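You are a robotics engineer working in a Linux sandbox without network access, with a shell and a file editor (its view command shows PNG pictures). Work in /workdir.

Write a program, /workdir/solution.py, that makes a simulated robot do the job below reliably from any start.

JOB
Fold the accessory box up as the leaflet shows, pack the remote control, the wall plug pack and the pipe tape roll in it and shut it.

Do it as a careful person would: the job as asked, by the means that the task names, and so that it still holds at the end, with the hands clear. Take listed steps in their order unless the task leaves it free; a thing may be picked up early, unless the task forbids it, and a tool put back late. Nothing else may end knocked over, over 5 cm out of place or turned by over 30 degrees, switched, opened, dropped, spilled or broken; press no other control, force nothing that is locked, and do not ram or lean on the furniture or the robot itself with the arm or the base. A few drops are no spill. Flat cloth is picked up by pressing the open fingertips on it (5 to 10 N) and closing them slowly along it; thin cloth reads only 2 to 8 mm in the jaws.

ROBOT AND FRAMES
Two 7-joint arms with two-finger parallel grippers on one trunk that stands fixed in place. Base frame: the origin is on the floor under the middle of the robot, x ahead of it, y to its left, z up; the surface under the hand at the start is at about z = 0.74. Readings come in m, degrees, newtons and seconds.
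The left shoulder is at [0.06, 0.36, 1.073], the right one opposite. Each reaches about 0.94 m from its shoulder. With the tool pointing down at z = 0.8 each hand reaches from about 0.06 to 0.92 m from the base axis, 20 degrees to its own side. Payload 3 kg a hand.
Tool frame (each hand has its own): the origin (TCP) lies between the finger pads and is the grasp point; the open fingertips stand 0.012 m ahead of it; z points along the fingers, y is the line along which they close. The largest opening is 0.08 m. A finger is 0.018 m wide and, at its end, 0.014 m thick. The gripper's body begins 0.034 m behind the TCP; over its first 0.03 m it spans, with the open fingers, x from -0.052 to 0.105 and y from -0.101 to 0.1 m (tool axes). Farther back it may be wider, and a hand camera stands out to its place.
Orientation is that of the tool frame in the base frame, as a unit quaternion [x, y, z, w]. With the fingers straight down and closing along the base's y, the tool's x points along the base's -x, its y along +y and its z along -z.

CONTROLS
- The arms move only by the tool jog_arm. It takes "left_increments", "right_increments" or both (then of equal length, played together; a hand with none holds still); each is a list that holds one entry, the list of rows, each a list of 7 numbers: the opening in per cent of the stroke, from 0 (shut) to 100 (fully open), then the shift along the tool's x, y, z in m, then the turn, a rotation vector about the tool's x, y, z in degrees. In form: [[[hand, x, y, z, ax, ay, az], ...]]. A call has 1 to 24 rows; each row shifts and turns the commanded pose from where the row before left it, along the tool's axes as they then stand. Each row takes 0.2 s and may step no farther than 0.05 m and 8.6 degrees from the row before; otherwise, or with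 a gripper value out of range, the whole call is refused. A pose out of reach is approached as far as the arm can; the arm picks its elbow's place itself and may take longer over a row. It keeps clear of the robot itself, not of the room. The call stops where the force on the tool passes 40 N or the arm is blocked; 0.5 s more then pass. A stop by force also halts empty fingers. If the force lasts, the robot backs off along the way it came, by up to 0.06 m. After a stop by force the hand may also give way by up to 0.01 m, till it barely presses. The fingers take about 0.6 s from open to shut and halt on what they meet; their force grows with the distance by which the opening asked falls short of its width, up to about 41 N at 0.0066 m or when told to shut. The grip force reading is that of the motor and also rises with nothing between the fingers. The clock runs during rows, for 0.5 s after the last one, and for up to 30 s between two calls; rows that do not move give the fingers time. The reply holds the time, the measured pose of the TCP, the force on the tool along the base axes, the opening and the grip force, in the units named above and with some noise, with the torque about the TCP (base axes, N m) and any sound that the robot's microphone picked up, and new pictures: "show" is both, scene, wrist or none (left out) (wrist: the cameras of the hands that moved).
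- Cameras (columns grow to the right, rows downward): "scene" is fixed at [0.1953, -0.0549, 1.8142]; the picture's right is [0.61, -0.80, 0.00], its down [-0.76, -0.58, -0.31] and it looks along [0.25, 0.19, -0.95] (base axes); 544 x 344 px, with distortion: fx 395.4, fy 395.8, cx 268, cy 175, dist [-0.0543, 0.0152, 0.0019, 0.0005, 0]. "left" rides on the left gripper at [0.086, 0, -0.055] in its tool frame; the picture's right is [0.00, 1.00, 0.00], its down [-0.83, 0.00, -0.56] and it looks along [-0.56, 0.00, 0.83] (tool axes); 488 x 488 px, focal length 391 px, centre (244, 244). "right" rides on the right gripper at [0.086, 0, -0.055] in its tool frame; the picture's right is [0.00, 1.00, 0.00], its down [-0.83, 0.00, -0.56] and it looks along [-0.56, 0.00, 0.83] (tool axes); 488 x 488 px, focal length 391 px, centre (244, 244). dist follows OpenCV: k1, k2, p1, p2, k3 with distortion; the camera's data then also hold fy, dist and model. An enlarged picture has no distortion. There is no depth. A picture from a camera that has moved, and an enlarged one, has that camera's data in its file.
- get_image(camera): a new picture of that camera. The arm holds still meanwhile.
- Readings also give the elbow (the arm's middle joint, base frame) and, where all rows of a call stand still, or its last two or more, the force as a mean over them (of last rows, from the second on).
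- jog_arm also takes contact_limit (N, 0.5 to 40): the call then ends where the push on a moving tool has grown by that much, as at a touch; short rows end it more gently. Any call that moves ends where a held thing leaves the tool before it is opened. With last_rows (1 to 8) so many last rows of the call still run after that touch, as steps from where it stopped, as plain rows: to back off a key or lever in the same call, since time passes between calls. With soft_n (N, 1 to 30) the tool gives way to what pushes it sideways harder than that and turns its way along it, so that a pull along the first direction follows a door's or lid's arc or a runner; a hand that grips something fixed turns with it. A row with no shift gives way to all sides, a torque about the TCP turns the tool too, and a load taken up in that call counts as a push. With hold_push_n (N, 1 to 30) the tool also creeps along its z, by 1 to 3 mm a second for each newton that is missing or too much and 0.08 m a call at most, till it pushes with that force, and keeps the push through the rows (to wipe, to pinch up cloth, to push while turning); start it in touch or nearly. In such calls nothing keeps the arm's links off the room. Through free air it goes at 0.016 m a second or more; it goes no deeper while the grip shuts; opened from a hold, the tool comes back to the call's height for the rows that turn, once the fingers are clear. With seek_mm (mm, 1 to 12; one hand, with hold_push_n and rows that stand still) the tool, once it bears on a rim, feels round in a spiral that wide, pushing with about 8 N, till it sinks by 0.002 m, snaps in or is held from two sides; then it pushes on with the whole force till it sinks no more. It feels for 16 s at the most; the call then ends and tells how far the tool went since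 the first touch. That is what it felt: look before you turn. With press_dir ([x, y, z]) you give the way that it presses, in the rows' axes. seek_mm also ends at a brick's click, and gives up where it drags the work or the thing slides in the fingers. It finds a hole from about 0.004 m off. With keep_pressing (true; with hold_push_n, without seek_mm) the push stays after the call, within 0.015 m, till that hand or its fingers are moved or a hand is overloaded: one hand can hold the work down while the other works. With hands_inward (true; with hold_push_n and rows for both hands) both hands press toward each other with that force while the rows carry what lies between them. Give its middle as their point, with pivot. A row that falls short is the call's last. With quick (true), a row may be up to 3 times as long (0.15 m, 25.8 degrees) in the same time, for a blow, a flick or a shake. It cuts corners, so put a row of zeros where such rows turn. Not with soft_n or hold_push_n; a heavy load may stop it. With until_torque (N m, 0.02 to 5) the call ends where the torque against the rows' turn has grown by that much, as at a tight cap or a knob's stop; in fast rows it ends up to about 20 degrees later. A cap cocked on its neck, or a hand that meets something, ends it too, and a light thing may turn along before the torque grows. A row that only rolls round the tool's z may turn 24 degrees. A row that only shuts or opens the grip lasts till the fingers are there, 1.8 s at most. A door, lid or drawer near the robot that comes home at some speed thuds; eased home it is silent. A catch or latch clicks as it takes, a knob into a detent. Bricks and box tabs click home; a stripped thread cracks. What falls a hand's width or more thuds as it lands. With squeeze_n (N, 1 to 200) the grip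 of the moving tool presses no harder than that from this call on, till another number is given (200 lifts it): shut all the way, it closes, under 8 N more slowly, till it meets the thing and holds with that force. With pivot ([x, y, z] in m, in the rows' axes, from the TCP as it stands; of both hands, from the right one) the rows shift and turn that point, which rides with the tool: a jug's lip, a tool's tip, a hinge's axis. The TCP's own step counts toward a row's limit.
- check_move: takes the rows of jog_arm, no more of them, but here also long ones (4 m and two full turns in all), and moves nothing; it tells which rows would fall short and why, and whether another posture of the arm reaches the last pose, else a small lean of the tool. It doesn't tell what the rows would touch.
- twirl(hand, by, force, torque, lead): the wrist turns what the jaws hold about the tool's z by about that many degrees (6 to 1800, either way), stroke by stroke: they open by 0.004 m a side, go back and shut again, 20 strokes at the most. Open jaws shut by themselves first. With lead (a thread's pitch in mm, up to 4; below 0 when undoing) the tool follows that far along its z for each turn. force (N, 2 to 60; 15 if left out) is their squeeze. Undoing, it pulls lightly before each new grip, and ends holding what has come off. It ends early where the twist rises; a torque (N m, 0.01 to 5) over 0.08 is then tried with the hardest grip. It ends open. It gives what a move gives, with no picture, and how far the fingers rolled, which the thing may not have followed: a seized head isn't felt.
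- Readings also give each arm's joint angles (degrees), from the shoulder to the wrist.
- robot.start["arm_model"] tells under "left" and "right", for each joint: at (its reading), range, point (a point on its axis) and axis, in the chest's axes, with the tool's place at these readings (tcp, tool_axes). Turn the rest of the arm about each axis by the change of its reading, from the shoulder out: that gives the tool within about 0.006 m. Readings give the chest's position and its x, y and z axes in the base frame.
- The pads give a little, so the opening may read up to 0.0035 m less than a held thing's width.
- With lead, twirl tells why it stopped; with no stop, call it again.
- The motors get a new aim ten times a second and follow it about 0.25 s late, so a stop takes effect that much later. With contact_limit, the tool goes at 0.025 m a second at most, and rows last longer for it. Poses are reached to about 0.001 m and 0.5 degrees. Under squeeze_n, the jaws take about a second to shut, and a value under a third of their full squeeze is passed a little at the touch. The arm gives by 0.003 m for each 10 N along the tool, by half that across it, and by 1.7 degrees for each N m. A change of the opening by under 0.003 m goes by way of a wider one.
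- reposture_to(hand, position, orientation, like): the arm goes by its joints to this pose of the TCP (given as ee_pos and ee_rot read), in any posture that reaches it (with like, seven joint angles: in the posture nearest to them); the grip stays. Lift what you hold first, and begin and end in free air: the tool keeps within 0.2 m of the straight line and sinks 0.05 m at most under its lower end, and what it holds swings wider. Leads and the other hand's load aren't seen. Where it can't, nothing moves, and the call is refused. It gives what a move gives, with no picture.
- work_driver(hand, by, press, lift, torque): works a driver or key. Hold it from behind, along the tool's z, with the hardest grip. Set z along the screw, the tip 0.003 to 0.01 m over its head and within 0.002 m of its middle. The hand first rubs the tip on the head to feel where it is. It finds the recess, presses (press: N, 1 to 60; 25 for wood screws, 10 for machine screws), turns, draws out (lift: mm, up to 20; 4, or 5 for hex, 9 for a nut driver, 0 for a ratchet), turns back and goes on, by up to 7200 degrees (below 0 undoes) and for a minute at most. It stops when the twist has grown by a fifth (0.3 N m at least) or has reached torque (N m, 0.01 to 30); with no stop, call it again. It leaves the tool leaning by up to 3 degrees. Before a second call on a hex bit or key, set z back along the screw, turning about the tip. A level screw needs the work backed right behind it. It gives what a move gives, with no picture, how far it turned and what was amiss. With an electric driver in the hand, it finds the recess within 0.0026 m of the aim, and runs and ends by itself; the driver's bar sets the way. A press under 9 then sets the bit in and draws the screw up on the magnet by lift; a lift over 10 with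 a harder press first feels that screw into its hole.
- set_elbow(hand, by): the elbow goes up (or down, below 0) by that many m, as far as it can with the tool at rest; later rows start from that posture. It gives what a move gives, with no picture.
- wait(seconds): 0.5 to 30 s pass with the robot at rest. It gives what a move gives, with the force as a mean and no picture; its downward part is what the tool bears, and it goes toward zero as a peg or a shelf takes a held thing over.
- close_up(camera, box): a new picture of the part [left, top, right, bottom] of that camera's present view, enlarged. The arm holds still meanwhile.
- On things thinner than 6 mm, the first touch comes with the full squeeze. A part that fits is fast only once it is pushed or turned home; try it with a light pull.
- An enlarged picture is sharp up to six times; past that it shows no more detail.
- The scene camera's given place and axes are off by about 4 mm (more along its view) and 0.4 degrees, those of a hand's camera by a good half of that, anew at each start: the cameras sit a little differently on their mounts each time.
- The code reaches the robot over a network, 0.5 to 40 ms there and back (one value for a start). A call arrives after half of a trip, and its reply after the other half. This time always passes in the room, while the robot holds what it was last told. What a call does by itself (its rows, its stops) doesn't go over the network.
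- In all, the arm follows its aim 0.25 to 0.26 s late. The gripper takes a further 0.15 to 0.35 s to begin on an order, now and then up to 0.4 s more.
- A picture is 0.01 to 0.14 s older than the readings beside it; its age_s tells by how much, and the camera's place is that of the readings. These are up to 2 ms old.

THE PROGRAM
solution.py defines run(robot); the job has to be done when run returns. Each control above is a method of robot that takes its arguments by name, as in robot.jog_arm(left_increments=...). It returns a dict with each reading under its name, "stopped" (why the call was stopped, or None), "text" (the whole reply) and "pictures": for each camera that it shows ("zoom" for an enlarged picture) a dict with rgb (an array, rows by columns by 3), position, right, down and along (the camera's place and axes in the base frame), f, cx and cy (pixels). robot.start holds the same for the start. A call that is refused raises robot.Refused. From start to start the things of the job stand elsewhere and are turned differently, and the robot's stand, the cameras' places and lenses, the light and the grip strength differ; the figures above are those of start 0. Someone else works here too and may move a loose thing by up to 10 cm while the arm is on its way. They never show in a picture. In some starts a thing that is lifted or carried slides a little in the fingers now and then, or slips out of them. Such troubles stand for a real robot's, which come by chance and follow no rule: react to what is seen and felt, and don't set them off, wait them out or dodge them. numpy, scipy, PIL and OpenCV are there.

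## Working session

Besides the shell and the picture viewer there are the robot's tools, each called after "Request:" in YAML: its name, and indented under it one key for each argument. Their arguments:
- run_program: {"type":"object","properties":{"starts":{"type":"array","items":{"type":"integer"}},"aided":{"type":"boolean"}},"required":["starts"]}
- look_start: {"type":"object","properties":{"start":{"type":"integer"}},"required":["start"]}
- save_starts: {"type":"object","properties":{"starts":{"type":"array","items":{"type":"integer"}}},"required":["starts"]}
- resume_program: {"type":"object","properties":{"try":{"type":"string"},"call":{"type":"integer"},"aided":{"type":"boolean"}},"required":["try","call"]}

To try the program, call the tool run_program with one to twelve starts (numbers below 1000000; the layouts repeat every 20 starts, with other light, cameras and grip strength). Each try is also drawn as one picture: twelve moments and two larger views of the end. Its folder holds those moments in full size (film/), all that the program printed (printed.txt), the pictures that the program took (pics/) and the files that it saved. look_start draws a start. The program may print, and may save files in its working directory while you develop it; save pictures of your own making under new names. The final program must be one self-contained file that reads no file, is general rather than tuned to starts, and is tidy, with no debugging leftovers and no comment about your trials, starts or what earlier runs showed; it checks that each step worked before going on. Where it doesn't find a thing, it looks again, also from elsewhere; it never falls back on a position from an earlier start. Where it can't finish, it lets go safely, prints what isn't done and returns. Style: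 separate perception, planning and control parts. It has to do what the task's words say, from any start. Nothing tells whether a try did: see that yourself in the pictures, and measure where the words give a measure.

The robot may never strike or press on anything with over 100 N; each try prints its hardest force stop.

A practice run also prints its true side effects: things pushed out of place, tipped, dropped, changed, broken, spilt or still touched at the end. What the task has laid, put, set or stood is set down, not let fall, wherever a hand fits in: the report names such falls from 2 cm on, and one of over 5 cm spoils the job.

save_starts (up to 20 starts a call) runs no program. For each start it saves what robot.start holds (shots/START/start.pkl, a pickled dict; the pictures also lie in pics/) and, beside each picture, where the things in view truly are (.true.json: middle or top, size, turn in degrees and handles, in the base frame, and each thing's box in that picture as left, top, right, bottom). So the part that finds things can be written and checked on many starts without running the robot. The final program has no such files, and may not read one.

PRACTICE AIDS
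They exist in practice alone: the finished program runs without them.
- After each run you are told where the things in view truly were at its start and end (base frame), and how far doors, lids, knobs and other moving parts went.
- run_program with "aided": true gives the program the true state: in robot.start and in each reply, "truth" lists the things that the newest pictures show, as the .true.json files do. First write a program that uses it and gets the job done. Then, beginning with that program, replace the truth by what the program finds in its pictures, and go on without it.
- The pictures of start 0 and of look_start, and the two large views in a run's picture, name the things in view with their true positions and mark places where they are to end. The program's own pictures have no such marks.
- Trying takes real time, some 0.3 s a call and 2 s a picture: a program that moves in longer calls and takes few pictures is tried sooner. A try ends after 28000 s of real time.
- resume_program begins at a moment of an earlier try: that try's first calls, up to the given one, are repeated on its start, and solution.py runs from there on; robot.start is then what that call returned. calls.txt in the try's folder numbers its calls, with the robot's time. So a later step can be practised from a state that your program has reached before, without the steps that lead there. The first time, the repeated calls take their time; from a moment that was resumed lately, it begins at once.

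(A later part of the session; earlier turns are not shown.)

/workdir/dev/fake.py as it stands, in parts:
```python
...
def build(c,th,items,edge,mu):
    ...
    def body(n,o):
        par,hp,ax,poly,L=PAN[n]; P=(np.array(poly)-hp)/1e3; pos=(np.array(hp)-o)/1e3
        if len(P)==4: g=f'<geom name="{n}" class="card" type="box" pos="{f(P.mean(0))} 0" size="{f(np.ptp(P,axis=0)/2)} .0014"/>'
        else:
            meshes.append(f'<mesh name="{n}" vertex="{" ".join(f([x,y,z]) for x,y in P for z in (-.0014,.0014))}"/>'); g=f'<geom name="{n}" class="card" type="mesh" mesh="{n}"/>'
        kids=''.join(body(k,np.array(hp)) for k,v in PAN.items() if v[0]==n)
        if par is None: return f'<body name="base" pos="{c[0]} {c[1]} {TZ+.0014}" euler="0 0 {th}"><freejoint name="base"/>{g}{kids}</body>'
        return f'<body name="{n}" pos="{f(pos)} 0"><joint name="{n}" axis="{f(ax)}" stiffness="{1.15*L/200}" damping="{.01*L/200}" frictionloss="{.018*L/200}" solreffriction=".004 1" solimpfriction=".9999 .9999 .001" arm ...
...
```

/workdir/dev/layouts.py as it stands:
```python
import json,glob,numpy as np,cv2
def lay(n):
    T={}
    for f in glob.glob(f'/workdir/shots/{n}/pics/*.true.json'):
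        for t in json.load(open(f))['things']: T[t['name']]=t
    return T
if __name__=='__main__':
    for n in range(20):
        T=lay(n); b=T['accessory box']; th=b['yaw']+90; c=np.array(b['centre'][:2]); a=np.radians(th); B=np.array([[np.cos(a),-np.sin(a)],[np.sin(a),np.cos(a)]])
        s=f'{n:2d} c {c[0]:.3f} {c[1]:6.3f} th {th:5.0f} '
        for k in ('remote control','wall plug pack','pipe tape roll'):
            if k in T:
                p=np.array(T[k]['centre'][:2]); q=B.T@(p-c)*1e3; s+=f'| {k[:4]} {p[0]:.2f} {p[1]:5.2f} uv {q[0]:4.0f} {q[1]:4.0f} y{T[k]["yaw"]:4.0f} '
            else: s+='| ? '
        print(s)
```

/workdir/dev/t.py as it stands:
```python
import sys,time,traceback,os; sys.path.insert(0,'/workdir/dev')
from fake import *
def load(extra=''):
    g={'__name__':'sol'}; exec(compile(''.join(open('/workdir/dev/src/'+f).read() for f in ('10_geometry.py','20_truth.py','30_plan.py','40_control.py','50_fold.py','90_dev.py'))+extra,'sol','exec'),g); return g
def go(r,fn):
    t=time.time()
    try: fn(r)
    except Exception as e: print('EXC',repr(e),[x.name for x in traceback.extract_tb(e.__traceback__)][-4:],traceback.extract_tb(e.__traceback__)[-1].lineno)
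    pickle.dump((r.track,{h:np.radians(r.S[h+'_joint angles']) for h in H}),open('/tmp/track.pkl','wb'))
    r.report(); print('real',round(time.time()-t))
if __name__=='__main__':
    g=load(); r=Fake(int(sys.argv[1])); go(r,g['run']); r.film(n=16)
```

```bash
        self.go({side: [claw(side, gape, np.interp(gape, (0, 24), (22, 40))) for gape in steps(24, -3, 3)]}, 20)
        arms.rest(4)
        self.go({side: moved(claw(side, 0, 22), w=60)}, STEADY)
        for hand in HAND:
            self.go_to_lookout(hand)
        self.look({'lid': 94, 'tuck': 85, 'back wall': 88, 'front wall': 85})
        self.require('lid', 88)


def run(robot):
    job = Job(robot)
    job.attempt(job.fold_front_wall)
    first = job.first
    job.grip_leaning_wall(-first)
    job.fold_back_wall()
    job.take_front_wall(first)
    job.attempt(job.fold_ears, -first)
    job.take_front_wall(-first)
    job.attempt(job.fold_ears, first)
    job.fold_side_wall(first)
    job.take_front_wall(first)
    job.fold_side_wall(-first)
    job.attempt(job.fold_wing, -first)
    job.take_front_wall(-first)
    job.attempt(job.fold_wing, first)
    job.open_lid_wide(first)
    for name in ITEMS:
        job.pack(name)
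    job.bring_lid_forward(RIGHT)
    job.shut_lid(RIGHT)
EOF
python - <<'EOF'
s=open('src/30_plan.py').read()
s=s.replace('''def work_place(blank):
    """Where the box is folded: ahead of the chest, and within the depth of table that the blank covers."""
    depths = blank.to_world(BLANK_CORNERS)[:, 0]
    ahead = max(np.clip(depths.max() - 0.215, 0.44, 0.46), depths.min() + 0.075)
    return Frame((ahead, 0, blank.origin[2]))
''','''def work_place(blank, far_limit):
    """Where the box is folded: ahead of the chest, and within the depth of table that the blank covers."""
    near_limit = blank.to_world(BLANK_CORNERS)[:, 0].min()
    return Frame((max(np.clip(far_limit - 0.215, 0.44, 0.46), near_limit + 0.075), 0, blank.origin[2]))
''')
s=s.replace('''def before_front_wall(side, angle):''','''def at_front_edge(side, w):
    return Aim(vec(-138, side * LIFT_AT, w), attitude(side, away=2), 0)


def pinning_base(side, w):
    """A shut hand that leans out of the way of the one that lifts the front wall."""
    return Aim(vec(48, -side * LIFT_AT, w), attitude(side, spin=-90, out=40, swing=45), 0)


def pinning_back(side, u, v, w):
    return Aim(vec(u, side * v, w), attitude(side, spin=180, away=20, out=12), 0)


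def over_front_wall(side, u, v, w, opening=None):
    return Aim(vec(u, side * v, w), attitude(side, spin=90, out=5), opening)


def before_front_wall(side, angle):''')
s=s.replace('''# -- lid ---''','''def astride_side_wall(side, w, opening=None):
    return Aim(vec(0, side * EAR_CREASE, w), attitude(side), opening)


# -- lid ---''')
s=s.replace('''def footprint(name, spot):''','''def over_item(grasp, w, opening=None):
    return Aim(vec(0, 0, w), grasp_axes(grasp), opening)


def grip_height(name):
    return ITEMS[name].height - PACKING[name].bite


def packing_ways(side, name):
    """The aims that bring an accessory over the box, down to its place, and the hand out again."""
    packing = PACKING[name]
    u, v, w = packing.tip
    ways = ([(-30, side * 200, 100), (u - 15, 0.8 * v, 100)],
            [(u, 0.8 * v, 80), (u, 0.8 * v, 48), (u, v, 42), (u, v, w)],
            [(u, v, 45), (u - 5, 0.8 * v, 90), (-30, side * 200, 130)])
    return [[Aim(tip, attitude(side, packing.spin, away=packing.lean)) for tip in way] for way in ways]


def footprint(name, spot):''')
s=s.replace('''SHUT_CREASE = vec(61.5, 0, 63.5)
''','''SHUT_CREASE = vec(61.5, 0, 63.5)
LEAST_EAR = 72.0
LOCKED_SIDE = {'outer wall': 90, 'wall top': 80, 'inner wall': 99, 'front ear': 90, 'back ear': 90}
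''')
open('src/30_plan.py','w').write(s)
s=open('src/10_geometry.py').read()
s=s.replace("FULL_OPENING = 80.0\n","FULL_OPENING = 80.0\nHALF_FINGER, FINGER_CORNER = 9.0, 0.3\n")
open('src/10_geometry.py','w').write(s)
EOF
cat > src/20_truth.py <<'EOF'
def dev_truth(reply):
    t = reply.get('truth') or []
    if isinstance(t, dict):
        t = t.get('things', t)
    return {x['name'].replace('accessory box ', '').replace('tuck flap', 'tuck').replace('lid wing', 'wing'): x for x in t}


def dev_box(T, table=0.74):
    b = T['accessory box']
    yaw = b['yaw'] + 90
    for name, extra in (('left outer wall', 0), ('right outer wall', 180), ('back wall', 90), ('front wall', -90)):
        if name in T:
            yaw = np.degrees(np.arctan2(T[name]['axis'][1], T[name]['axis'][0])) + extra
            break
    return Frame([*b['centre'][:2], table], wrap(yaw))


class Eyes:
    """DEV stub: answers from the aided truth."""

    def find_blank(self, reply, table):
        return dev_box(dev_truth(reply), table)

    def calibrate(self, replies, box, folds, free_height):
        return dev_box(dev_truth(replies[-1]), box.origin[2])

    def fit_box(self, reply, box, folds, free):
        T = dev_truth(reply)
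        return dev_box(T, box.origin[2]), {**folds, **{k: T[k]['now'] for k in free if k in T}}

    def find_item(self, replies, name, box, folds, near=None):
        for reply in replies[::-1]:
            t = dev_truth(reply).get(name)
            if t:
                return Frame([*t['centre'][:2], box.origin[2]], t['yaw'] if 'roll' not in name else 90)
        raise Failed(f'the {name} is not seen')


EOF
cat > src/90_dev.py <<'EOF'


# ---- DEV: logging and dumps (not part of the final file) ----
import sys, pickle, traceback
DEV = {'job': None, 'n': 0, 'last': None, 'every': True}
_init, _take, _pictures, _withdraw, _run = Job.__init__, Arms._take, Arms.pictures, Job.withdraw, run


def dev_where():
    f, out = sys._getframe(), []
    while f:
        if isinstance(f.f_locals.get('self'), Job) and f.f_code.co_name not in ('go', 'jump', 'attempt', 'lift', 'sweep', 'dev_withdraw'):
            out.append(f'{f.f_code.co_name}:{f.f_lineno - f.f_code.co_firstlineno}')
        f = f.f_back
    return out


def dev_init(self, robot):
    _init(self, robot)
    DEV['job'] = self


def dev_take(self, reply):
    before = {s: self.measured(s) for s in HAND}
    _take(self, reply)
    job, T, where = DEV['job'], dev_truth(reply), dev_where()
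    DEV['n'] += 1
    text = f"{DEV['n']:3d} {reply['time']:5.1f} {'<'.join(where[:2])}"
    frame = job.box
    short = lambda k: ''.join(w[0] for w in k.split())
    state = {}
    if 'accessory box' in T:
        b = T['accessory box']
        state['box'] = str(np.round(frame.to_local(b['centre'])).astype(int).tolist()).replace(' ', '') + f"y{wrap(dev_box(T).yaw - frame.yaw):.0f}" + (f"t{b['tilt']}" if b['tilt'] else '')
    for k, v in sorted(T.items()):
        if 'now' in v:
            state[short(k)] = f"={round(v['now'])}"
        elif k in ITEMS:
            state[short(k)] = str(np.round((frame if np.abs(frame.to_local(v['centre'])).max() < 150 else ROOM).to_local(v['centre'])).astype(int).tolist()).replace(' ', '') + f"y{v['yaw']:.0f}" + (f"t{v['tilt']}" if v.get('tilt') else '')
    last = DEV['last'] = DEV['last'] or {}
    text += ' ' + ' '.join(k + v for k, v in state.items() if last.get(k, '=0') != v)
    last.update(state)
    for s in HAND:
        now = self.measured(s)
        if np.linalg.norm(now.position - before[s].position) > 0.0004 or abs(now.opening - before[s].opening) > 1 or np.linalg.norm(self.force(s, frame)) > 4:
            text += f" | {HAND[s][0]} {np.round(self.tip(s, frame), 1).tolist()} F{np.round(self.force(s, frame)).astype(int).tolist()} o{self.width(s):.1f}".replace(', ', ',')
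            text += ' q' + ','.join(f'{x:.0f}' for x in reply[HAND[s] + '_joint angles'])
    if 'heard' in reply['text']:
        text += ' HEARD' + reply['text'].split('heard')[1][:60].split('\n')[0]
    if reply['stopped']:
        text += ' STOPPED ' + reply['stopped'][:90]
    if DEV['every']:
        print(text)


def dev_pictures(self):
    reply = _pictures(self)
    job = DEV['job']
    if type(self.robot).__name__ != 'Fake':
        pickle.dump({'reply': {k: v for k, v in reply.items()}, 'where': dev_where(), 'box': (job.box.origin, job.box.yaw), 'folds': dict(job.folds),
                     'holder': job.holder, 'models': self.models, 'spots': {k: (v.origin, v.yaw) for k, v in job.spots.items()}},
                    open(f"look_{DEV['n']:03d}.pkl", 'wb'))
    return reply


def dev_withdraw(self):
    print('!!! RETRY', repr(sys.exc_info()[1]))
    _withdraw(self)


def run(robot):
    if type(robot).__name__ == 'Fake':
        type(robot).tag = property(lambda s: ([w.split(':')[0] for w in dev_where() if w.split(':')[0] not in ('pin',)] or [''])[0])
    try:
        _run(robot)
    except Exception as e:
        print('!!! ENDED', repr(e), [f'{x.name}:{x.lineno}' for x in traceback.extract_tb(e.__traceback__)][-6:])
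        if type(robot).__name__ != 'Fake':
            DEV['job'].arms.pictures()


Job.__init__, Arms._take, Arms.pictures, Job.withdraw = dev_init, dev_take, dev_pictures, dev_withdraw
EOF
cat > mk.sh <<'EOF'
#!/bin/bash
# mk.sh stub|eyes|final [extra]
cd /workdir/dev/src
case $1 in
stub) cat 10_geometry.py 20_truth.py 30_plan.py 40_control.py 50_fold.py 90_dev.py $2 > /workdir/solution.py;;
eyes) cat 10_geometry.py 20_truth.py 25_eyes.py 30_plan.py 40_control.py 50_fold.py 90_dev.py $2 > /workdir/solution.py;;
final) cat 10_geometry.py 25_eyes.py 30_plan.py 40_control.py 50_fold.py > /workdir/solution.py;;
esac
EOF
sed -i "s/('10_geometry.py','20_truth.py','40_control.py','50_fold.py')/('10_geometry.py','20_truth.py','30_plan.py','40_control.py','50_fold.py','90_dev.py')/" t.py
sed -i "s/s.calls=0;s.tag='';/s.calls=0;/; s/^    Refused=Refused/    Refused=Refused; tag=''/" fake.py
time python t.py 1 > /tmp/o1.txt; cut -c1-210 /tmp/o1.txt | tail -70
```

```text
146 278.0 press_tabs_home:5<fold_side_wall:3 box[1,0,2]y-0 lfe=90 liw=90 low=90 lwt=90 | l [-0.1,100.7,27.2] F[0,1,3] o8.3 q38,23,-4,140,6,16,28 | r [-61.1,-70.7,24.6] F[1,-2,0] o2.3 q12,24,22,147,-22,7,-37
147 279.1 press_tabs_home:6<fold_side_wall:3 
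148 281.2 press_tabs_home:7<fold_side_wall:3  | l [-0.0,100.7,20.1] F[0,1,7] o8.7 q38,25,-4,140,7,15,28
149 282.1 press_tabs_home:13<fold_side_wall:3 box[1,1,2]y-0 | l [-0.2,101.0,20.6] F[0,1,-1] o8.7 q38,24,-4,140,6,16,28 | r [-61.2,-70.5,25.2] F[0,-1,2] o2.3 q12,24,22,147,-22,7,-37
150 283.2 fold_side_wall:4  | l [-0.0,100.7,21.0] F[0,0,0] o26.0 q38,24,-4,140,6,16,28
151 284.5 fold_side_wall:5  | l [-0.0,170.3,140.0] F[0,0,0] o26.0 q36,1,-11,149,0,30,25
152 285.4 fold_side_wall:6 box[1,1,4]y-0t2 fw=87 | r [-61.2,-70.2,30.0] F[0,0,1] o2.3 q11,23,23,148,-21,8,-37
153 288.0 go_to_lookout:1<fold_side_wall:8  | l [10.1,229.9,320.0] F[0,0,0] o26.0 q10,-21,7,140,3,60,-75
154 288.7 go_to_lookout:2<fold_side_wall:8  | l [10.0,230.0,320.0] F[0,0,0] o80.0 q10,-21,7,140,3,60,-75
155 289.6 look:3<fold_side_wall:9 
156 291.2 fold_wing:5 box[1,0,4]y-0t2 | l [155.4,208.9,118.3] F[0,0,0] o80.0 q-32,29,41,124,25,35,-113
157 292.3 fold_wing:6  | l [155.4,119.0,118.4] F[0,0,0] o80.0 q-23,32,41,121,24,30,-104
158 297.6 fold_wing:7 box[3,-3,18]y-1t11 bw=92 fw=90 lw=98 l=9 | l [57.1,144.4,122.1] F[2,8,1] o79.4 q11,10,14,145,13,13,10 | r [-55.6,-74.2,50.3] F[-2,-8,-1] o2.4 q-6,24,40,143,-9,24,-49
159 299.9 fold_wing:7 box[4,-1,18]y-1t15 bw=83 fw=87 lw=175 l=-8 | l [99.3,97.9,113.1] F[-2,1,1] o79.9 q24,19,3,129,-8,27,40 | r [-52.4,-71.3,56.0] F[1,-1,4] o2.4 q-7,24,41,142,-7,26,-51
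160 301.9 fold_wing:8 
161 304.4 fold_wing:9 box[1,0,10]y-0t7 lw=103 l=-1 | l [67.1,160.1,112.4] F[0,0,0] o80.0 q-8,14,30,142,37,16,-40 | r [-58.7,-71.3,40.7] F[0,-1,1] o2.3 q0,23,33,146,-15,16,-44
162 305.7 fold_wing:10 box[0,0,5]y-0t2 | l [0.0,237.0,160.0] F[0,0,0] o80.0 q-1,-6,18,153,3,33,14 | r [-61.7,-71.2,30.1] F[0,0,1] o2.3 q11,23,23,148,-22,8,-37
163 308.0 go_to_lookout:1<fold_wing:11 box[0,0,4]y-0t2 | l [10.1,229.9,320.0] F[0,0,0] o80.0 q10,-21,7,140,3,60,-75
164 308.7 go_to_lookout:2<fold_wing:11 
165 309.6 look:3<fold_wing:12 fw=88
166 310.8 take_front_wall:3 box[0,0,5]y-0t3 bw=84 fw=87 l=0 | l [-94.9,169.9,149.9] F[0,0,0] o80.0 q7,-16,27,165,24,29,-78
167 312.5 take_front_wall:4 bw=83 | l [-61.5,48.0,29.5] F[0,0,0] o36.0 q17,23,20,144,-25,15,-30
168 314.0 take_front_wall:5  | l [-61.4,48.0,29.5] F[0,0,0] o2.3 q17,23,20,144,-25,15,-30
169 315.1 leave_front_wall:2<take_front_wall:8  | l [-61.5,48.0,30.0] F[0,0,1] o2.3 q17,23,20,144,-25,15,-30 | r [-61.5,-70.9,29.5] F[0,0,0] o36.0 q11,23,23,148,-22,8,-37
170 316.6 leave_front_wall:3<take_front_wall:8  | r [-100.0,-170.0,130.0] F[0,0,0] o36.0 q-9,-14,47,164,34,26,-83
171 318.0 fold_wing:5 box[0,0,5]y0t3 bw=84 l=1 | r [155.4,-209.0,118.4] F[0,0,0] o36.0 q-31,30,41,123,25,34,-112
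172 319.1 fold_wing:6  | r [155.4,-119.0,118.4] F[0,0,0] o80.0 q-22,33,41,120,24,29,-103
173 324.4 fold_wing:7 box[2,3,19]y1t11 bw=92 fw=89 lw=102 l=7 rw=99 | l [-55.4,50.7,50.5] F[-2,6,-1] o2.4 q3,23,33,139,-11,29,-45 | r [56.9,-143.8,121.9] F[2,-6,0] o79.5 q14,10,12,144,13,13,11
174 326.7 fold_wing:7 box[4,1,19]y1t15 bw=83 fw=86 l=-8 rw=174 | l [-52.2,48.3,56.0] F[2,1,3] o2.4 q2,24,34,138,-9,31,-47 | r [99.3,-97.9,113.0] F[-2,-1,1] o79.9 q27,20,2,128,-7,27,41
175 328.7 fold_wing:8 box[4,2,18]y1t15
176 331.2 fold_wing:9 box[1,1,10]y0t8 fw=87 l=-1 rw=102 | l [-58.8,48.3,40.7] F[-1,1,1] o2.3 q9,23,28,142,-17,21,-39 | r [67.1,-160.1,112.4] F[0,0,0] o80.0 q-6,14,29,142,37,16,-38
177 332.5 fold_wing:10 box[0,1,5]y0t3 | l [-61.7,48.2,30.0] F[-1,0,1] o2.3 q17,23,20,144,-25,15,-30 | r [0.0,-237.0,160.0] F[0,0,0] o80.0 q2,-6,16,152,3,33,16
178 335.0 go_to_lookout:1<fold_wing:11  | r [10.0,-230.0,320.0] F[0,0,0] o80.0 q10,-20,7,140,3,60,-74
179 335.7 go_to_lookout:2<fold_wing:11 
180 336.6 look:3<fold_wing:12 
181 337.3 drag:3<open_lid_wide:5 box[0,0,5]y0t3
182 338.5 open_lid_wide:7  | r [109.6,-145.0,264.3] F[0,0,0] o80.0 q-1,9,19,116,17,63,-79
183 340.0 open_lid_wide:8  | r [96.9,-45.0,204.6] F[0,0,0] o80.0 q6,18,23,114,15,53,-69
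184 341.7 open_lid_wide:9 box[0,0,5]y-0t3 lw=101 l=0 rw=100 t=-3 | r [97.0,-45.0,204.1] F[1,0,-1] o-0.2 q6,18,23,114,15,53,-69
!!! ENDED Failed('the right hand does not have the tuck flap in its jaws') ['run:1265', 'run:1186', 'open_lid_wide:1042', 'check_hold:860']
survey         gap 0.243 bulge bulge lim 31 l4 low 0.362 ll7 side 0.49  
go_to_lookout  gap 0.121 l7 hand lim 22 l4 low 0.114 ll7 side 0.49  right body/right wall top 2@286; left body/front wall 3@244; right body/front wall 4@286; right body/right inner wall 4@286
fold_front_wall gap 0.104 hand hand lim 20 l4 low 0.115 rl7 side 0.48  
look           gap 0.104 hand hand lim 20 l4 low 0.114 ll7 side 0.48  right body/right wall top 2@289; left body/front wall 3@248; right body/right inner wall 4@289; right body/front wall 4@289
feel_table     gap 0.051 hand hand lim 28 l4 low 0.087 ll7 side 0.48  
pry_front_wall gap 0.065 l7 l5b lim 27 l4 low 0.053 rl7 side 0.48  
push_front_wall gap 0.058 l7 l5b lim 23 l4 low 0.053 rl7 side 0.48  left block/right camera 11@54
grip_leaning_wall gap 0.22 l7 bulge lim 21 l4 low 0.114 ll7 side 0.48  left body/front wall 9@74
fold_back_wall gap 0.054 l7 bulge lim 23 l4 low 0.077 rl7 side 0.5  left body/front wall 8@95; right block/base 9@88; right block/right outer wall 9@88; left body/left front ear 10@104
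drag           gap 0.231 l7 hand lim 25 l4 low 0.114 ll7 side 0.5  left body/front wall 5@337; left body/left lid wing 7@337; left body/left front ear 10@112
take_front_wall gap 0.048 l7 l7 lim 9 l4 low 0.114 ll7 side 0.48  right body/right wall top 1@252; right body/right inner wall 2@252; left body/front wall 3@249; right body/front wall 3@252
leave_front_wall gap 0.045 l7 l7 lim 9 l4 low 0.114 ll7 side 0.48  right body/right wall top 0@314; left body/front wall 2@253; right body/right inner wall 2@253; right body/front wall 3@253
fold_front_ear gap 0.054 hand hand lim 10 l4 low 0.114 ll7 side 0.48  left body/front wall 4@172; left body/left front ear 6@178; right body/front wall 7@124; right body/right front ear 9@124
fold_back_ear  gap 0.044 bulge l7 lim 22 l4 low 0.092 rl7 side 0.55  right camera/front wall 1@189; left body/front wall 3@186; right camera/right front ear 3@189; left block/left lid wing 4@146
raise_side_flap gap 0.107 l7 hand lim 10 l4 low 0.098 ll7 side 0.5  right body/right inner wall 1@206; right body/right wall top 1@256; left body/left inner wall 1@260; right body/front wall 3@256
roll_inner_wall gap 0.035 hand hand lim 24 l4 low 0.109 ll7 side 0.48  right body/right wall top 1@269; right body/right inner wall 2@269; right body/front wall 3@269; left body/front wall 4@231
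press_tabs_home gap 0.037 hand hand lim 26 l4 low 0.103 ll7 side 0.48  right body/right wall top 0@239; left body/left wall top 0@280; right body/right outer wall 1@239; right body/right inner wall 1@239
fold_side_wall gap 0.039 hand hand lim 25 l4 low 0.107 ll7 side 0.48  right body/right wall top 0@241; right body/right outer wall 1@241; right body/right inner wall 1@241; left body/left wall top 1@282
fold_wing      gap 0.046 l7 bulge lim 17 r4 low 0.114 rl7 side 0.54  right body/right wall top 0@296; right body/lid 0@296; left body/left lid wing 0@296; left body/lid 0@296
open_lid_wide  gap 0.081 l7 hand lim 30 l4 low 0.115 ll7 side 0.48  left body/front wall 5@337; left body/left lid wing 7@337; right body/tuck flap 8@340
TOUCH 239.4 ('press_tabs_home', 'right body', 'right wall top')
TOUCH 241.2 ('fold_side_wall', 'right body', 'right wall top')
TOUCH 280.5 ('press_tabs_home', 'left body', 'left wall top')
TOUCH 295.7 ('fold_wing', 'lid', 'right body')
TOUCH 295.7 ('fold_wing', 'right body', 'right wall top')
TOUCH 296.5 ('fold_wing', 'left body', 'left lid wing')
TOUCH 322.7 ('fold_wing', 'left body', 'lid')
TOUCH 322.9 ('fold_wing', 'right body', 'right lid wing')
calls 185 time 342 hardest 25
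real 130
real	2m13.644s
user	2m9.959s
sys	0m0.385s
```

```bash
cd /workdir/dev; python - <<'EOF'
s=open('fake.py').read()
s=s.replace('''        kids=''.join(body(k''','''        if n=='tuck flap': g+=f'<geom name="tuck pad" class="card" density="1" type="box" pos=".028 0 0" size=".027 .066 .00142"/>'
        kids=''.join(body(k''')
open('fake.py','w').write(s)
EOF
(python t.py 1 > /tmp/o1.txt &) ; cut -c1-200 /tmp/o1.txt | head -5; python t.py 19 > /tmp/o19.txt; sleep 5; cut -c1-200 /tmp/o1.txt | sed -n '1,75p'
```

```text
(no output)
```

```bash
sleep 60; cut -c1-200 /tmp/o1.txt | sed -n '1,62p'; grep -n '!!!' /tmp/o19.txt
```

```text
  1   1.4 survey:3<fold_front_wall:1 box[-2,-15,1]y3 ptr[408,-331,752]y105 rc[672,346,749]y169 wpp[729,-217,751]y1 | l [-89.9,239.9,369.9] F[0,0,0] o80.0 q12,-36,6,144,6,80,16
  2   2.6 survey:3<fold_front_wall:1  | r [-90.0,-240.0,369.9] F[0,0,0] o80.0 q12,-36,6,144,6,80,16
  3   3.3 survey:4<fold_front_wall:1 
  4   4.2 survey:5<fold_front_wall:1 
  5   6.5 go_to_lookout:1<survey:8 box[0,0,1]y0 | l [22.1,229.1,320.0] F[0,0,0] o80.0 q11,-20,8,140,3,60,-73
  6   7.2 go_to_lookout:2<survey:8 box[0,0,1]y-0
  7   9.7 go_to_lookout:1<survey:8  | r [-2.0,-230.2,319.9] F[0,0,0] o80.0 q9,-22,6,141,3,60,-76
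  8  10.4 go_to_lookout:2<survey:8 
  9  11.3 survey:9<fold_front_wall:1 
 10  14.2 fold_front_wall:7 box[0,0,1]y0 | r [40.0,-150.0,200.0] F[0,0,0] o80.0 q4,13,9,121,31,74,38
 11  17.4 fold_front_wall:8  | l [-137.9,30.0,120.0] F[0,0,0] o80.0 q30,4,23,149,0,29,56
 12  19.1 fold_front_wall:9  | l [-138.0,30.0,60.0] F[0,0,0] o-0.0 q32,15,19,148,-9,20,62 | r [48.0,30.0,60.0] F[0,0,0] o-0.0 q16,38,15,108,36,54,46
 13  20.0 look:3<fold_front_wall:10 box[0,0,1]y-0
 14  21.7 feel_table:2<fold_front_wall:14 box[0,0,1]y0 | l [-85.0,30.0,9.0] F[0,0,0] o-0.0 q33,26,12,140,-15,16,61
 15  23.9 feel_table:3<fold_front_wall:14  | l [-85.0,30.0,3.1] F[0,0,0] o-0.0 q33,28,12,139,-15,15,61 STOPPED touch
 16  25.4 feel_table:8<fold_front_wall:14 box[0,0,2]y0 | l [-138.0,30.0,19.0] F[0,0,0] o-0.0 q37,22,13,146,-14,14,66
 17  26.7 pry_front_wall:3<fold_front_wall:15  | l [-138.0,30.0,5.0] F[0,0,0] o-0.0 q38,25,12,145,-16,12,67 | r [48.0,30.0,12.0] F[0,0,0] o-0.0 q17,44,15,106,36,51,43
 18  27.6 pry_front_wall:4<fold_front_wall:15  | l [-136.0,30.0,2.0] F[0,0,0] o-0.0 q38,25,11,145,-16,12,67
 19  29.5 pry_front_wall:5<fold_front_wall:15 box[2,0,2]y-0 | l [-130.6,30.0,1.0] F[0,0,0] o-0.0 q38,26,11,144,-16,12,66
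 20  31.0 pin:2<pry_front_wall:6  | r [48.0,30.0,8.8] F[0,0,3] o-0.0 q17,45,15,106,36,51,43
 21  32.5 pin:3<pry_front_wall:6  | r [47.8,29.9,8.6] F[6,0,20] o-0.0 q17,46,15,106,36,50,43
 22  33.4 pin:3<pry_front_wall:6  | r [47.7,29.9,8.6] F[7,0,24] o-0.0 q17,46,15,106,36,50,42
 23  34.9 pry_front_wall:11<fold_front_wall:15  | l [-130.7,30.0,1.0] F[-5,0,0] o-0.0 q37,26,11,144,-16,12,66 | r [47.5,29.9,8.6] F[6,0,24] o-0.0 q17,46,15,106,36,50,42
 24  36.2 pry_front_wall:11<fold_front_wall:15  | l [-130.6,30.0,1.1] F[-13,0,0] o-0.0 q37,26,11,144,-16,12,66 | r [47.4,29.9,8.6] F[6,0,24] o-0.0 q17,46,15,106,36,50,42
 25  37.1 pry_front_wall:11<fold_front_wall:15  | l [-130.5,30.1,1.1] F[-17,0,0] o-0.0 q37,26,11,144,-16,13,66 | r [47.4,29.9,8.6] F[6,0,24] o-0.0 q17,46,15,106,36,50,42
 26  38.6 pry_front_wall:18<fold_front_wall:15 box[0,0,2]y-0 fw=8 | l [-131.8,30.1,9.3] F[-16,0,-1] o-0.0 q36,25,12,144,-15,14,65 | r [45.4,29.9,8.6] F[6,0,24] o-0.0 q17,46,15,106,36,50,42
 27  39.9 pry_front_wall:18<fold_front_wall:15 fw=13 | l [-130.6,30.2,15.7] F[-17,0,-1] o-0.0 q35,24,13,144,-15,14,64 | r [45.5,29.8,8.6] F[6,0,24] o-0.0 q17,46,15,106,36,50,42
 28  41.2 pry_front_wall:18<fold_front_wall:15 fw=20 | l [-128.4,30.3,22.4] F[-16,1,1] o-0.0 q34,22,14,144,-14,16,64 | r [45.6,29.8,8.6] F[6,0,24] o-0.0 q17,46,15,106,36,50,42
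 29  42.7 pry_front_wall:18<fold_front_wall:15 box[1,0,2]y-0 fw=29 | l [-124.2,30.2,31.6] F[-16,1,4] o-0.0 q33,21,15,144,-13,17,63 | r [45.5,29.8,8.6] F[6,0,24] o-0.0 q17,46,15,106,36,50,42
 30  44.2 pry_front_wall:18<fold_front_wall:15 box[1,0,1]y-0 fw=39 | l [-117.9,30.2,40.9] F[-14,0,6] o-0.0 q32,20,16,144,-12,18,62 | r [45.4,29.7,8.6] F[6,0,24] o-0.0 q17,46,15,106,36,50,42
 31  45.7 pry_front_wall:18<fold_front_wall:15 fw=49 | l [-110.1,30.2,48.8] F[-12,0,8] o-0.0 q31,20,16,144,-12,19,60 | r [45.3,29.7,8.6] F[6,0,24] o-0.0 q17,46,15,106,36,50,42
 32  47.2 pry_front_wall:18<fold_front_wall:15 fw=58 | l [-102.2,30.1,54.5] F[-11,0,10] o-0.0 q30,19,16,143,-11,20,59 | r [45.2,29.6,8.6] F[6,-1,24] o-0.0 q17,46,15,106,36,50,42
 33  49.5 pry_front_wall:21<fold_front_wall:15 box[1,0,2]y-0 fw=28 | l [-138.0,30.0,10.0] F[0,0,0] o-0.0 q37,24,12,146,-16,13,67 | r [44.9,29.6,8.6] F[5,-1,24] o-0.0 q17,46,15,106,36,50,42
 34  54.4 push_front_wall:1<fold_front_wall:16 fw=116 | l [-49.8,41.2,47.9] F[-4,-2,2] o-0.0 q28,22,11,148,-15,-5,55 | r [44.6,29.6,8.6] F[4,-1,24] o-0.0 q17,46,15,106,36,50,42
 35  57.9 push_front_wall:2<fold_front_wall:16  | l [-49.7,41.6,47.8] F[-4,-1,2] o-0.0 q28,22,11,148,-15,-5,55 | r [44.4,29.6,8.6] F[4,-1,24] o-0.0 q17,46,15,106,36,50,42
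 36  59.8 push_front_wall:3<fold_front_wall:16 box[0,0,2]y-0 fw=68 | l [-112.0,30.0,50.0] F[0,0,0] o-0.0 q31,18,17,145,-11,20,61 | r [44.2,29.6,8.6] F[4,-1,24] o-0.0 q17,46,15,106,36,50,42
 37  61.3 push_front_wall:4<fold_front_wall:16 box[1,0,2]y-0 | r [44.2,29.7,11.5] F[0,0,0] o-0.0 q17,44,15,106,36,51,43
 38  62.8 push_front_wall:5<fold_front_wall:16  | l [-120.0,60.0,130.0] F[0,0,0] o-0.0 q25,0,24,151,3,30,50 | r [60.0,-120.0,160.0] F[0,0,0] o-0.0 q5,21,10,116,31,70,39
 39  65.7 go_to_lookout:1<fold_front_wall:17  | r [-2.0,-230.2,320.0] F[0,0,0] o-0.0 q9,-21,6,141,3,60,-76
 40  66.4 go_to_lookout:2<fold_front_wall:17  | r [-2.1,-230.2,320.0] F[0,0,0] o80.0 q9,-21,6,141,3,60,-76
 41  69.2 fold_front_wall:18  | l [-80.0,99.9,149.9] F[0,0,0] o-0.0 q7,-6,35,154,15,27,-58
 42  70.1 look:3<fold_front_wall:19 
 43  71.0 grip_leaning_wall:8 box[0,0,2]y-0 | l [-78.1,70.0,109.5] F[0,0,0] o45.5 q7,6,36,152,4,18,-49
 44  72.5 grip_leaning_wall:9  | l [-78.1,70.0,29.5] F[0,0,0] o45.5 q19,22,19,149,-15,6,-36
 45  73.4 grip_leaning_wall:10  | l [-78.1,70.0,29.5] F[0,0,0] o18.5 q19,22,19,149,-15,6,-36
 46  75.1 grip_leaning_wall:11 fw=90 | l [-61.7,70.0,29.8] F[-1,0,1] o2.3 q17,23,20,147,-15,8,-37
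 47  77.5 fold_back_wall:3  | r [149.9,-160.0,200.0] F[0,0,0] o80.0 q3,25,12,101,11,72,-171
 48  78.8 fold_back_wall:4  | r [114.0,-80.0,60.0] F[0,0,0] o-0.0 q10,37,14,106,12,53,-167
 49  80.1 fold_back_wall:5  | r [114.0,-80.0,11.5] F[0,0,0] o-0.0 q10,43,14,105,12,49,-168
 50  81.6 pin:2<fold_back_wall:6  | r [114.0,-80.0,8.7] F[0,0,4] o-0.0 q10,43,14,104,11,48,-168
 51  82.7 pin:3<fold_back_wall:6  | r [114.0,-80.0,8.4] F[0,0,14] o-0.0 q10,44,13,104,11,48,-168
 52  87.6 fold_back_wall:7 box[72,0,63]y179t97 bw=97 fw=4 l=1 rw=1 | l [85.8,70.1,151.4] F[-2,0,13] o2.4 q-1,23,31,119,-1,46,-58 | r [115.1,-80.5,8.4] F[2,-1,14] o-0.0 q10,44,13,104,11,48,-168
 53  88.9 fold_back_wall:8 box[73,0,63]y179t97 l=0 | l [86.0,70.3,151.2] F[-2,1,13] o2.4 q-1,23,31,119,-1,46,-58 | r [115.1,-80.4,11.4] F[0,0,0] o-0.0 q10,43,14,104,11,49,-168
 54  91.4 fold_back_wall:9 box[73,0,63]y180t97 | l [86.0,70.3,151.0] F[-1,1,13] o2.4 q-1,23,31,119,-1,46,-58 | r [200.0,-330.0,200.0] F[0,0,0] o-0.0 q-7,32,7,89,8,80,-184
 55  94.3 fold_back_wall:10 box[102,0,52]y180t125 bw=125 fw=0 | l [153.3,69.6,125.1] F[2,-1,9] o2.4 q1,49,28,81,1,82,-60
 56  95.6 fold_back_wall:13 box[109,0,47]y180t133 bw=133 fw=-8 | l [167.2,69.7,113.8] F[3,-1,8] o2.3 q2,53,28,75,0,84,-60
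 57  96.9 fold_back_wall:13 box[114,0,42]y180t141 bw=140 fw=-15 l=1 rbe=-1 rw=0 | l [178.3,69.7,102.9] F[3,-1,13] o2.4 q3,56,27,70,-0,85,-60
 58  98.2 fold_back_wall:13 box[120,0,38]y-180t151 bw=145 fw=-25 l=5 rbe=-3 | l [189.4,70.3,90.1] F[7,1,17] o2.4 q4,60,26,66,-1,86,-61
 59 104.2 fold_back_wall:15 box[119,0,39]y-180t152 fw=-26 lbe=-1 lw=1 l=8 rbe=-5 | l [188.9,70.4,89.1] F[6,1,15] o2.3 q4,60,26,66,-1,86,-61
 60 109.5 fold_back_wall:16 box[-3,0,52]y-0t55 bw=76 fw=36 lbe=0 l=0 rbe=0 | l [-38.8,69.8,128.5] F[-1,0,3] o2.3 q2,7,37,146,2,23,-51
 61 111.8 fold_back_wall:16 box[-25,0,3]y-0t1 fw=89 | l [-86.9,70.0,30.2] F[-1,0,2] o2.3 q19,21,20,150,-17,6,-33
 62 112.9 drag:3<fold_back_wall:17 box[0,0,3]y-0t1 bw=81 | l [-61.8,69.8,30.2] F[-1,0,2] o2.3 q12,22,22,148,-18,8,-40
56:!!! ENDED Stopped('force on the right tool passed its limit') ['run:1265', 'run:1175', 'fold_back_wall:911', 'go:722', 'move:578', '_check:664']
```

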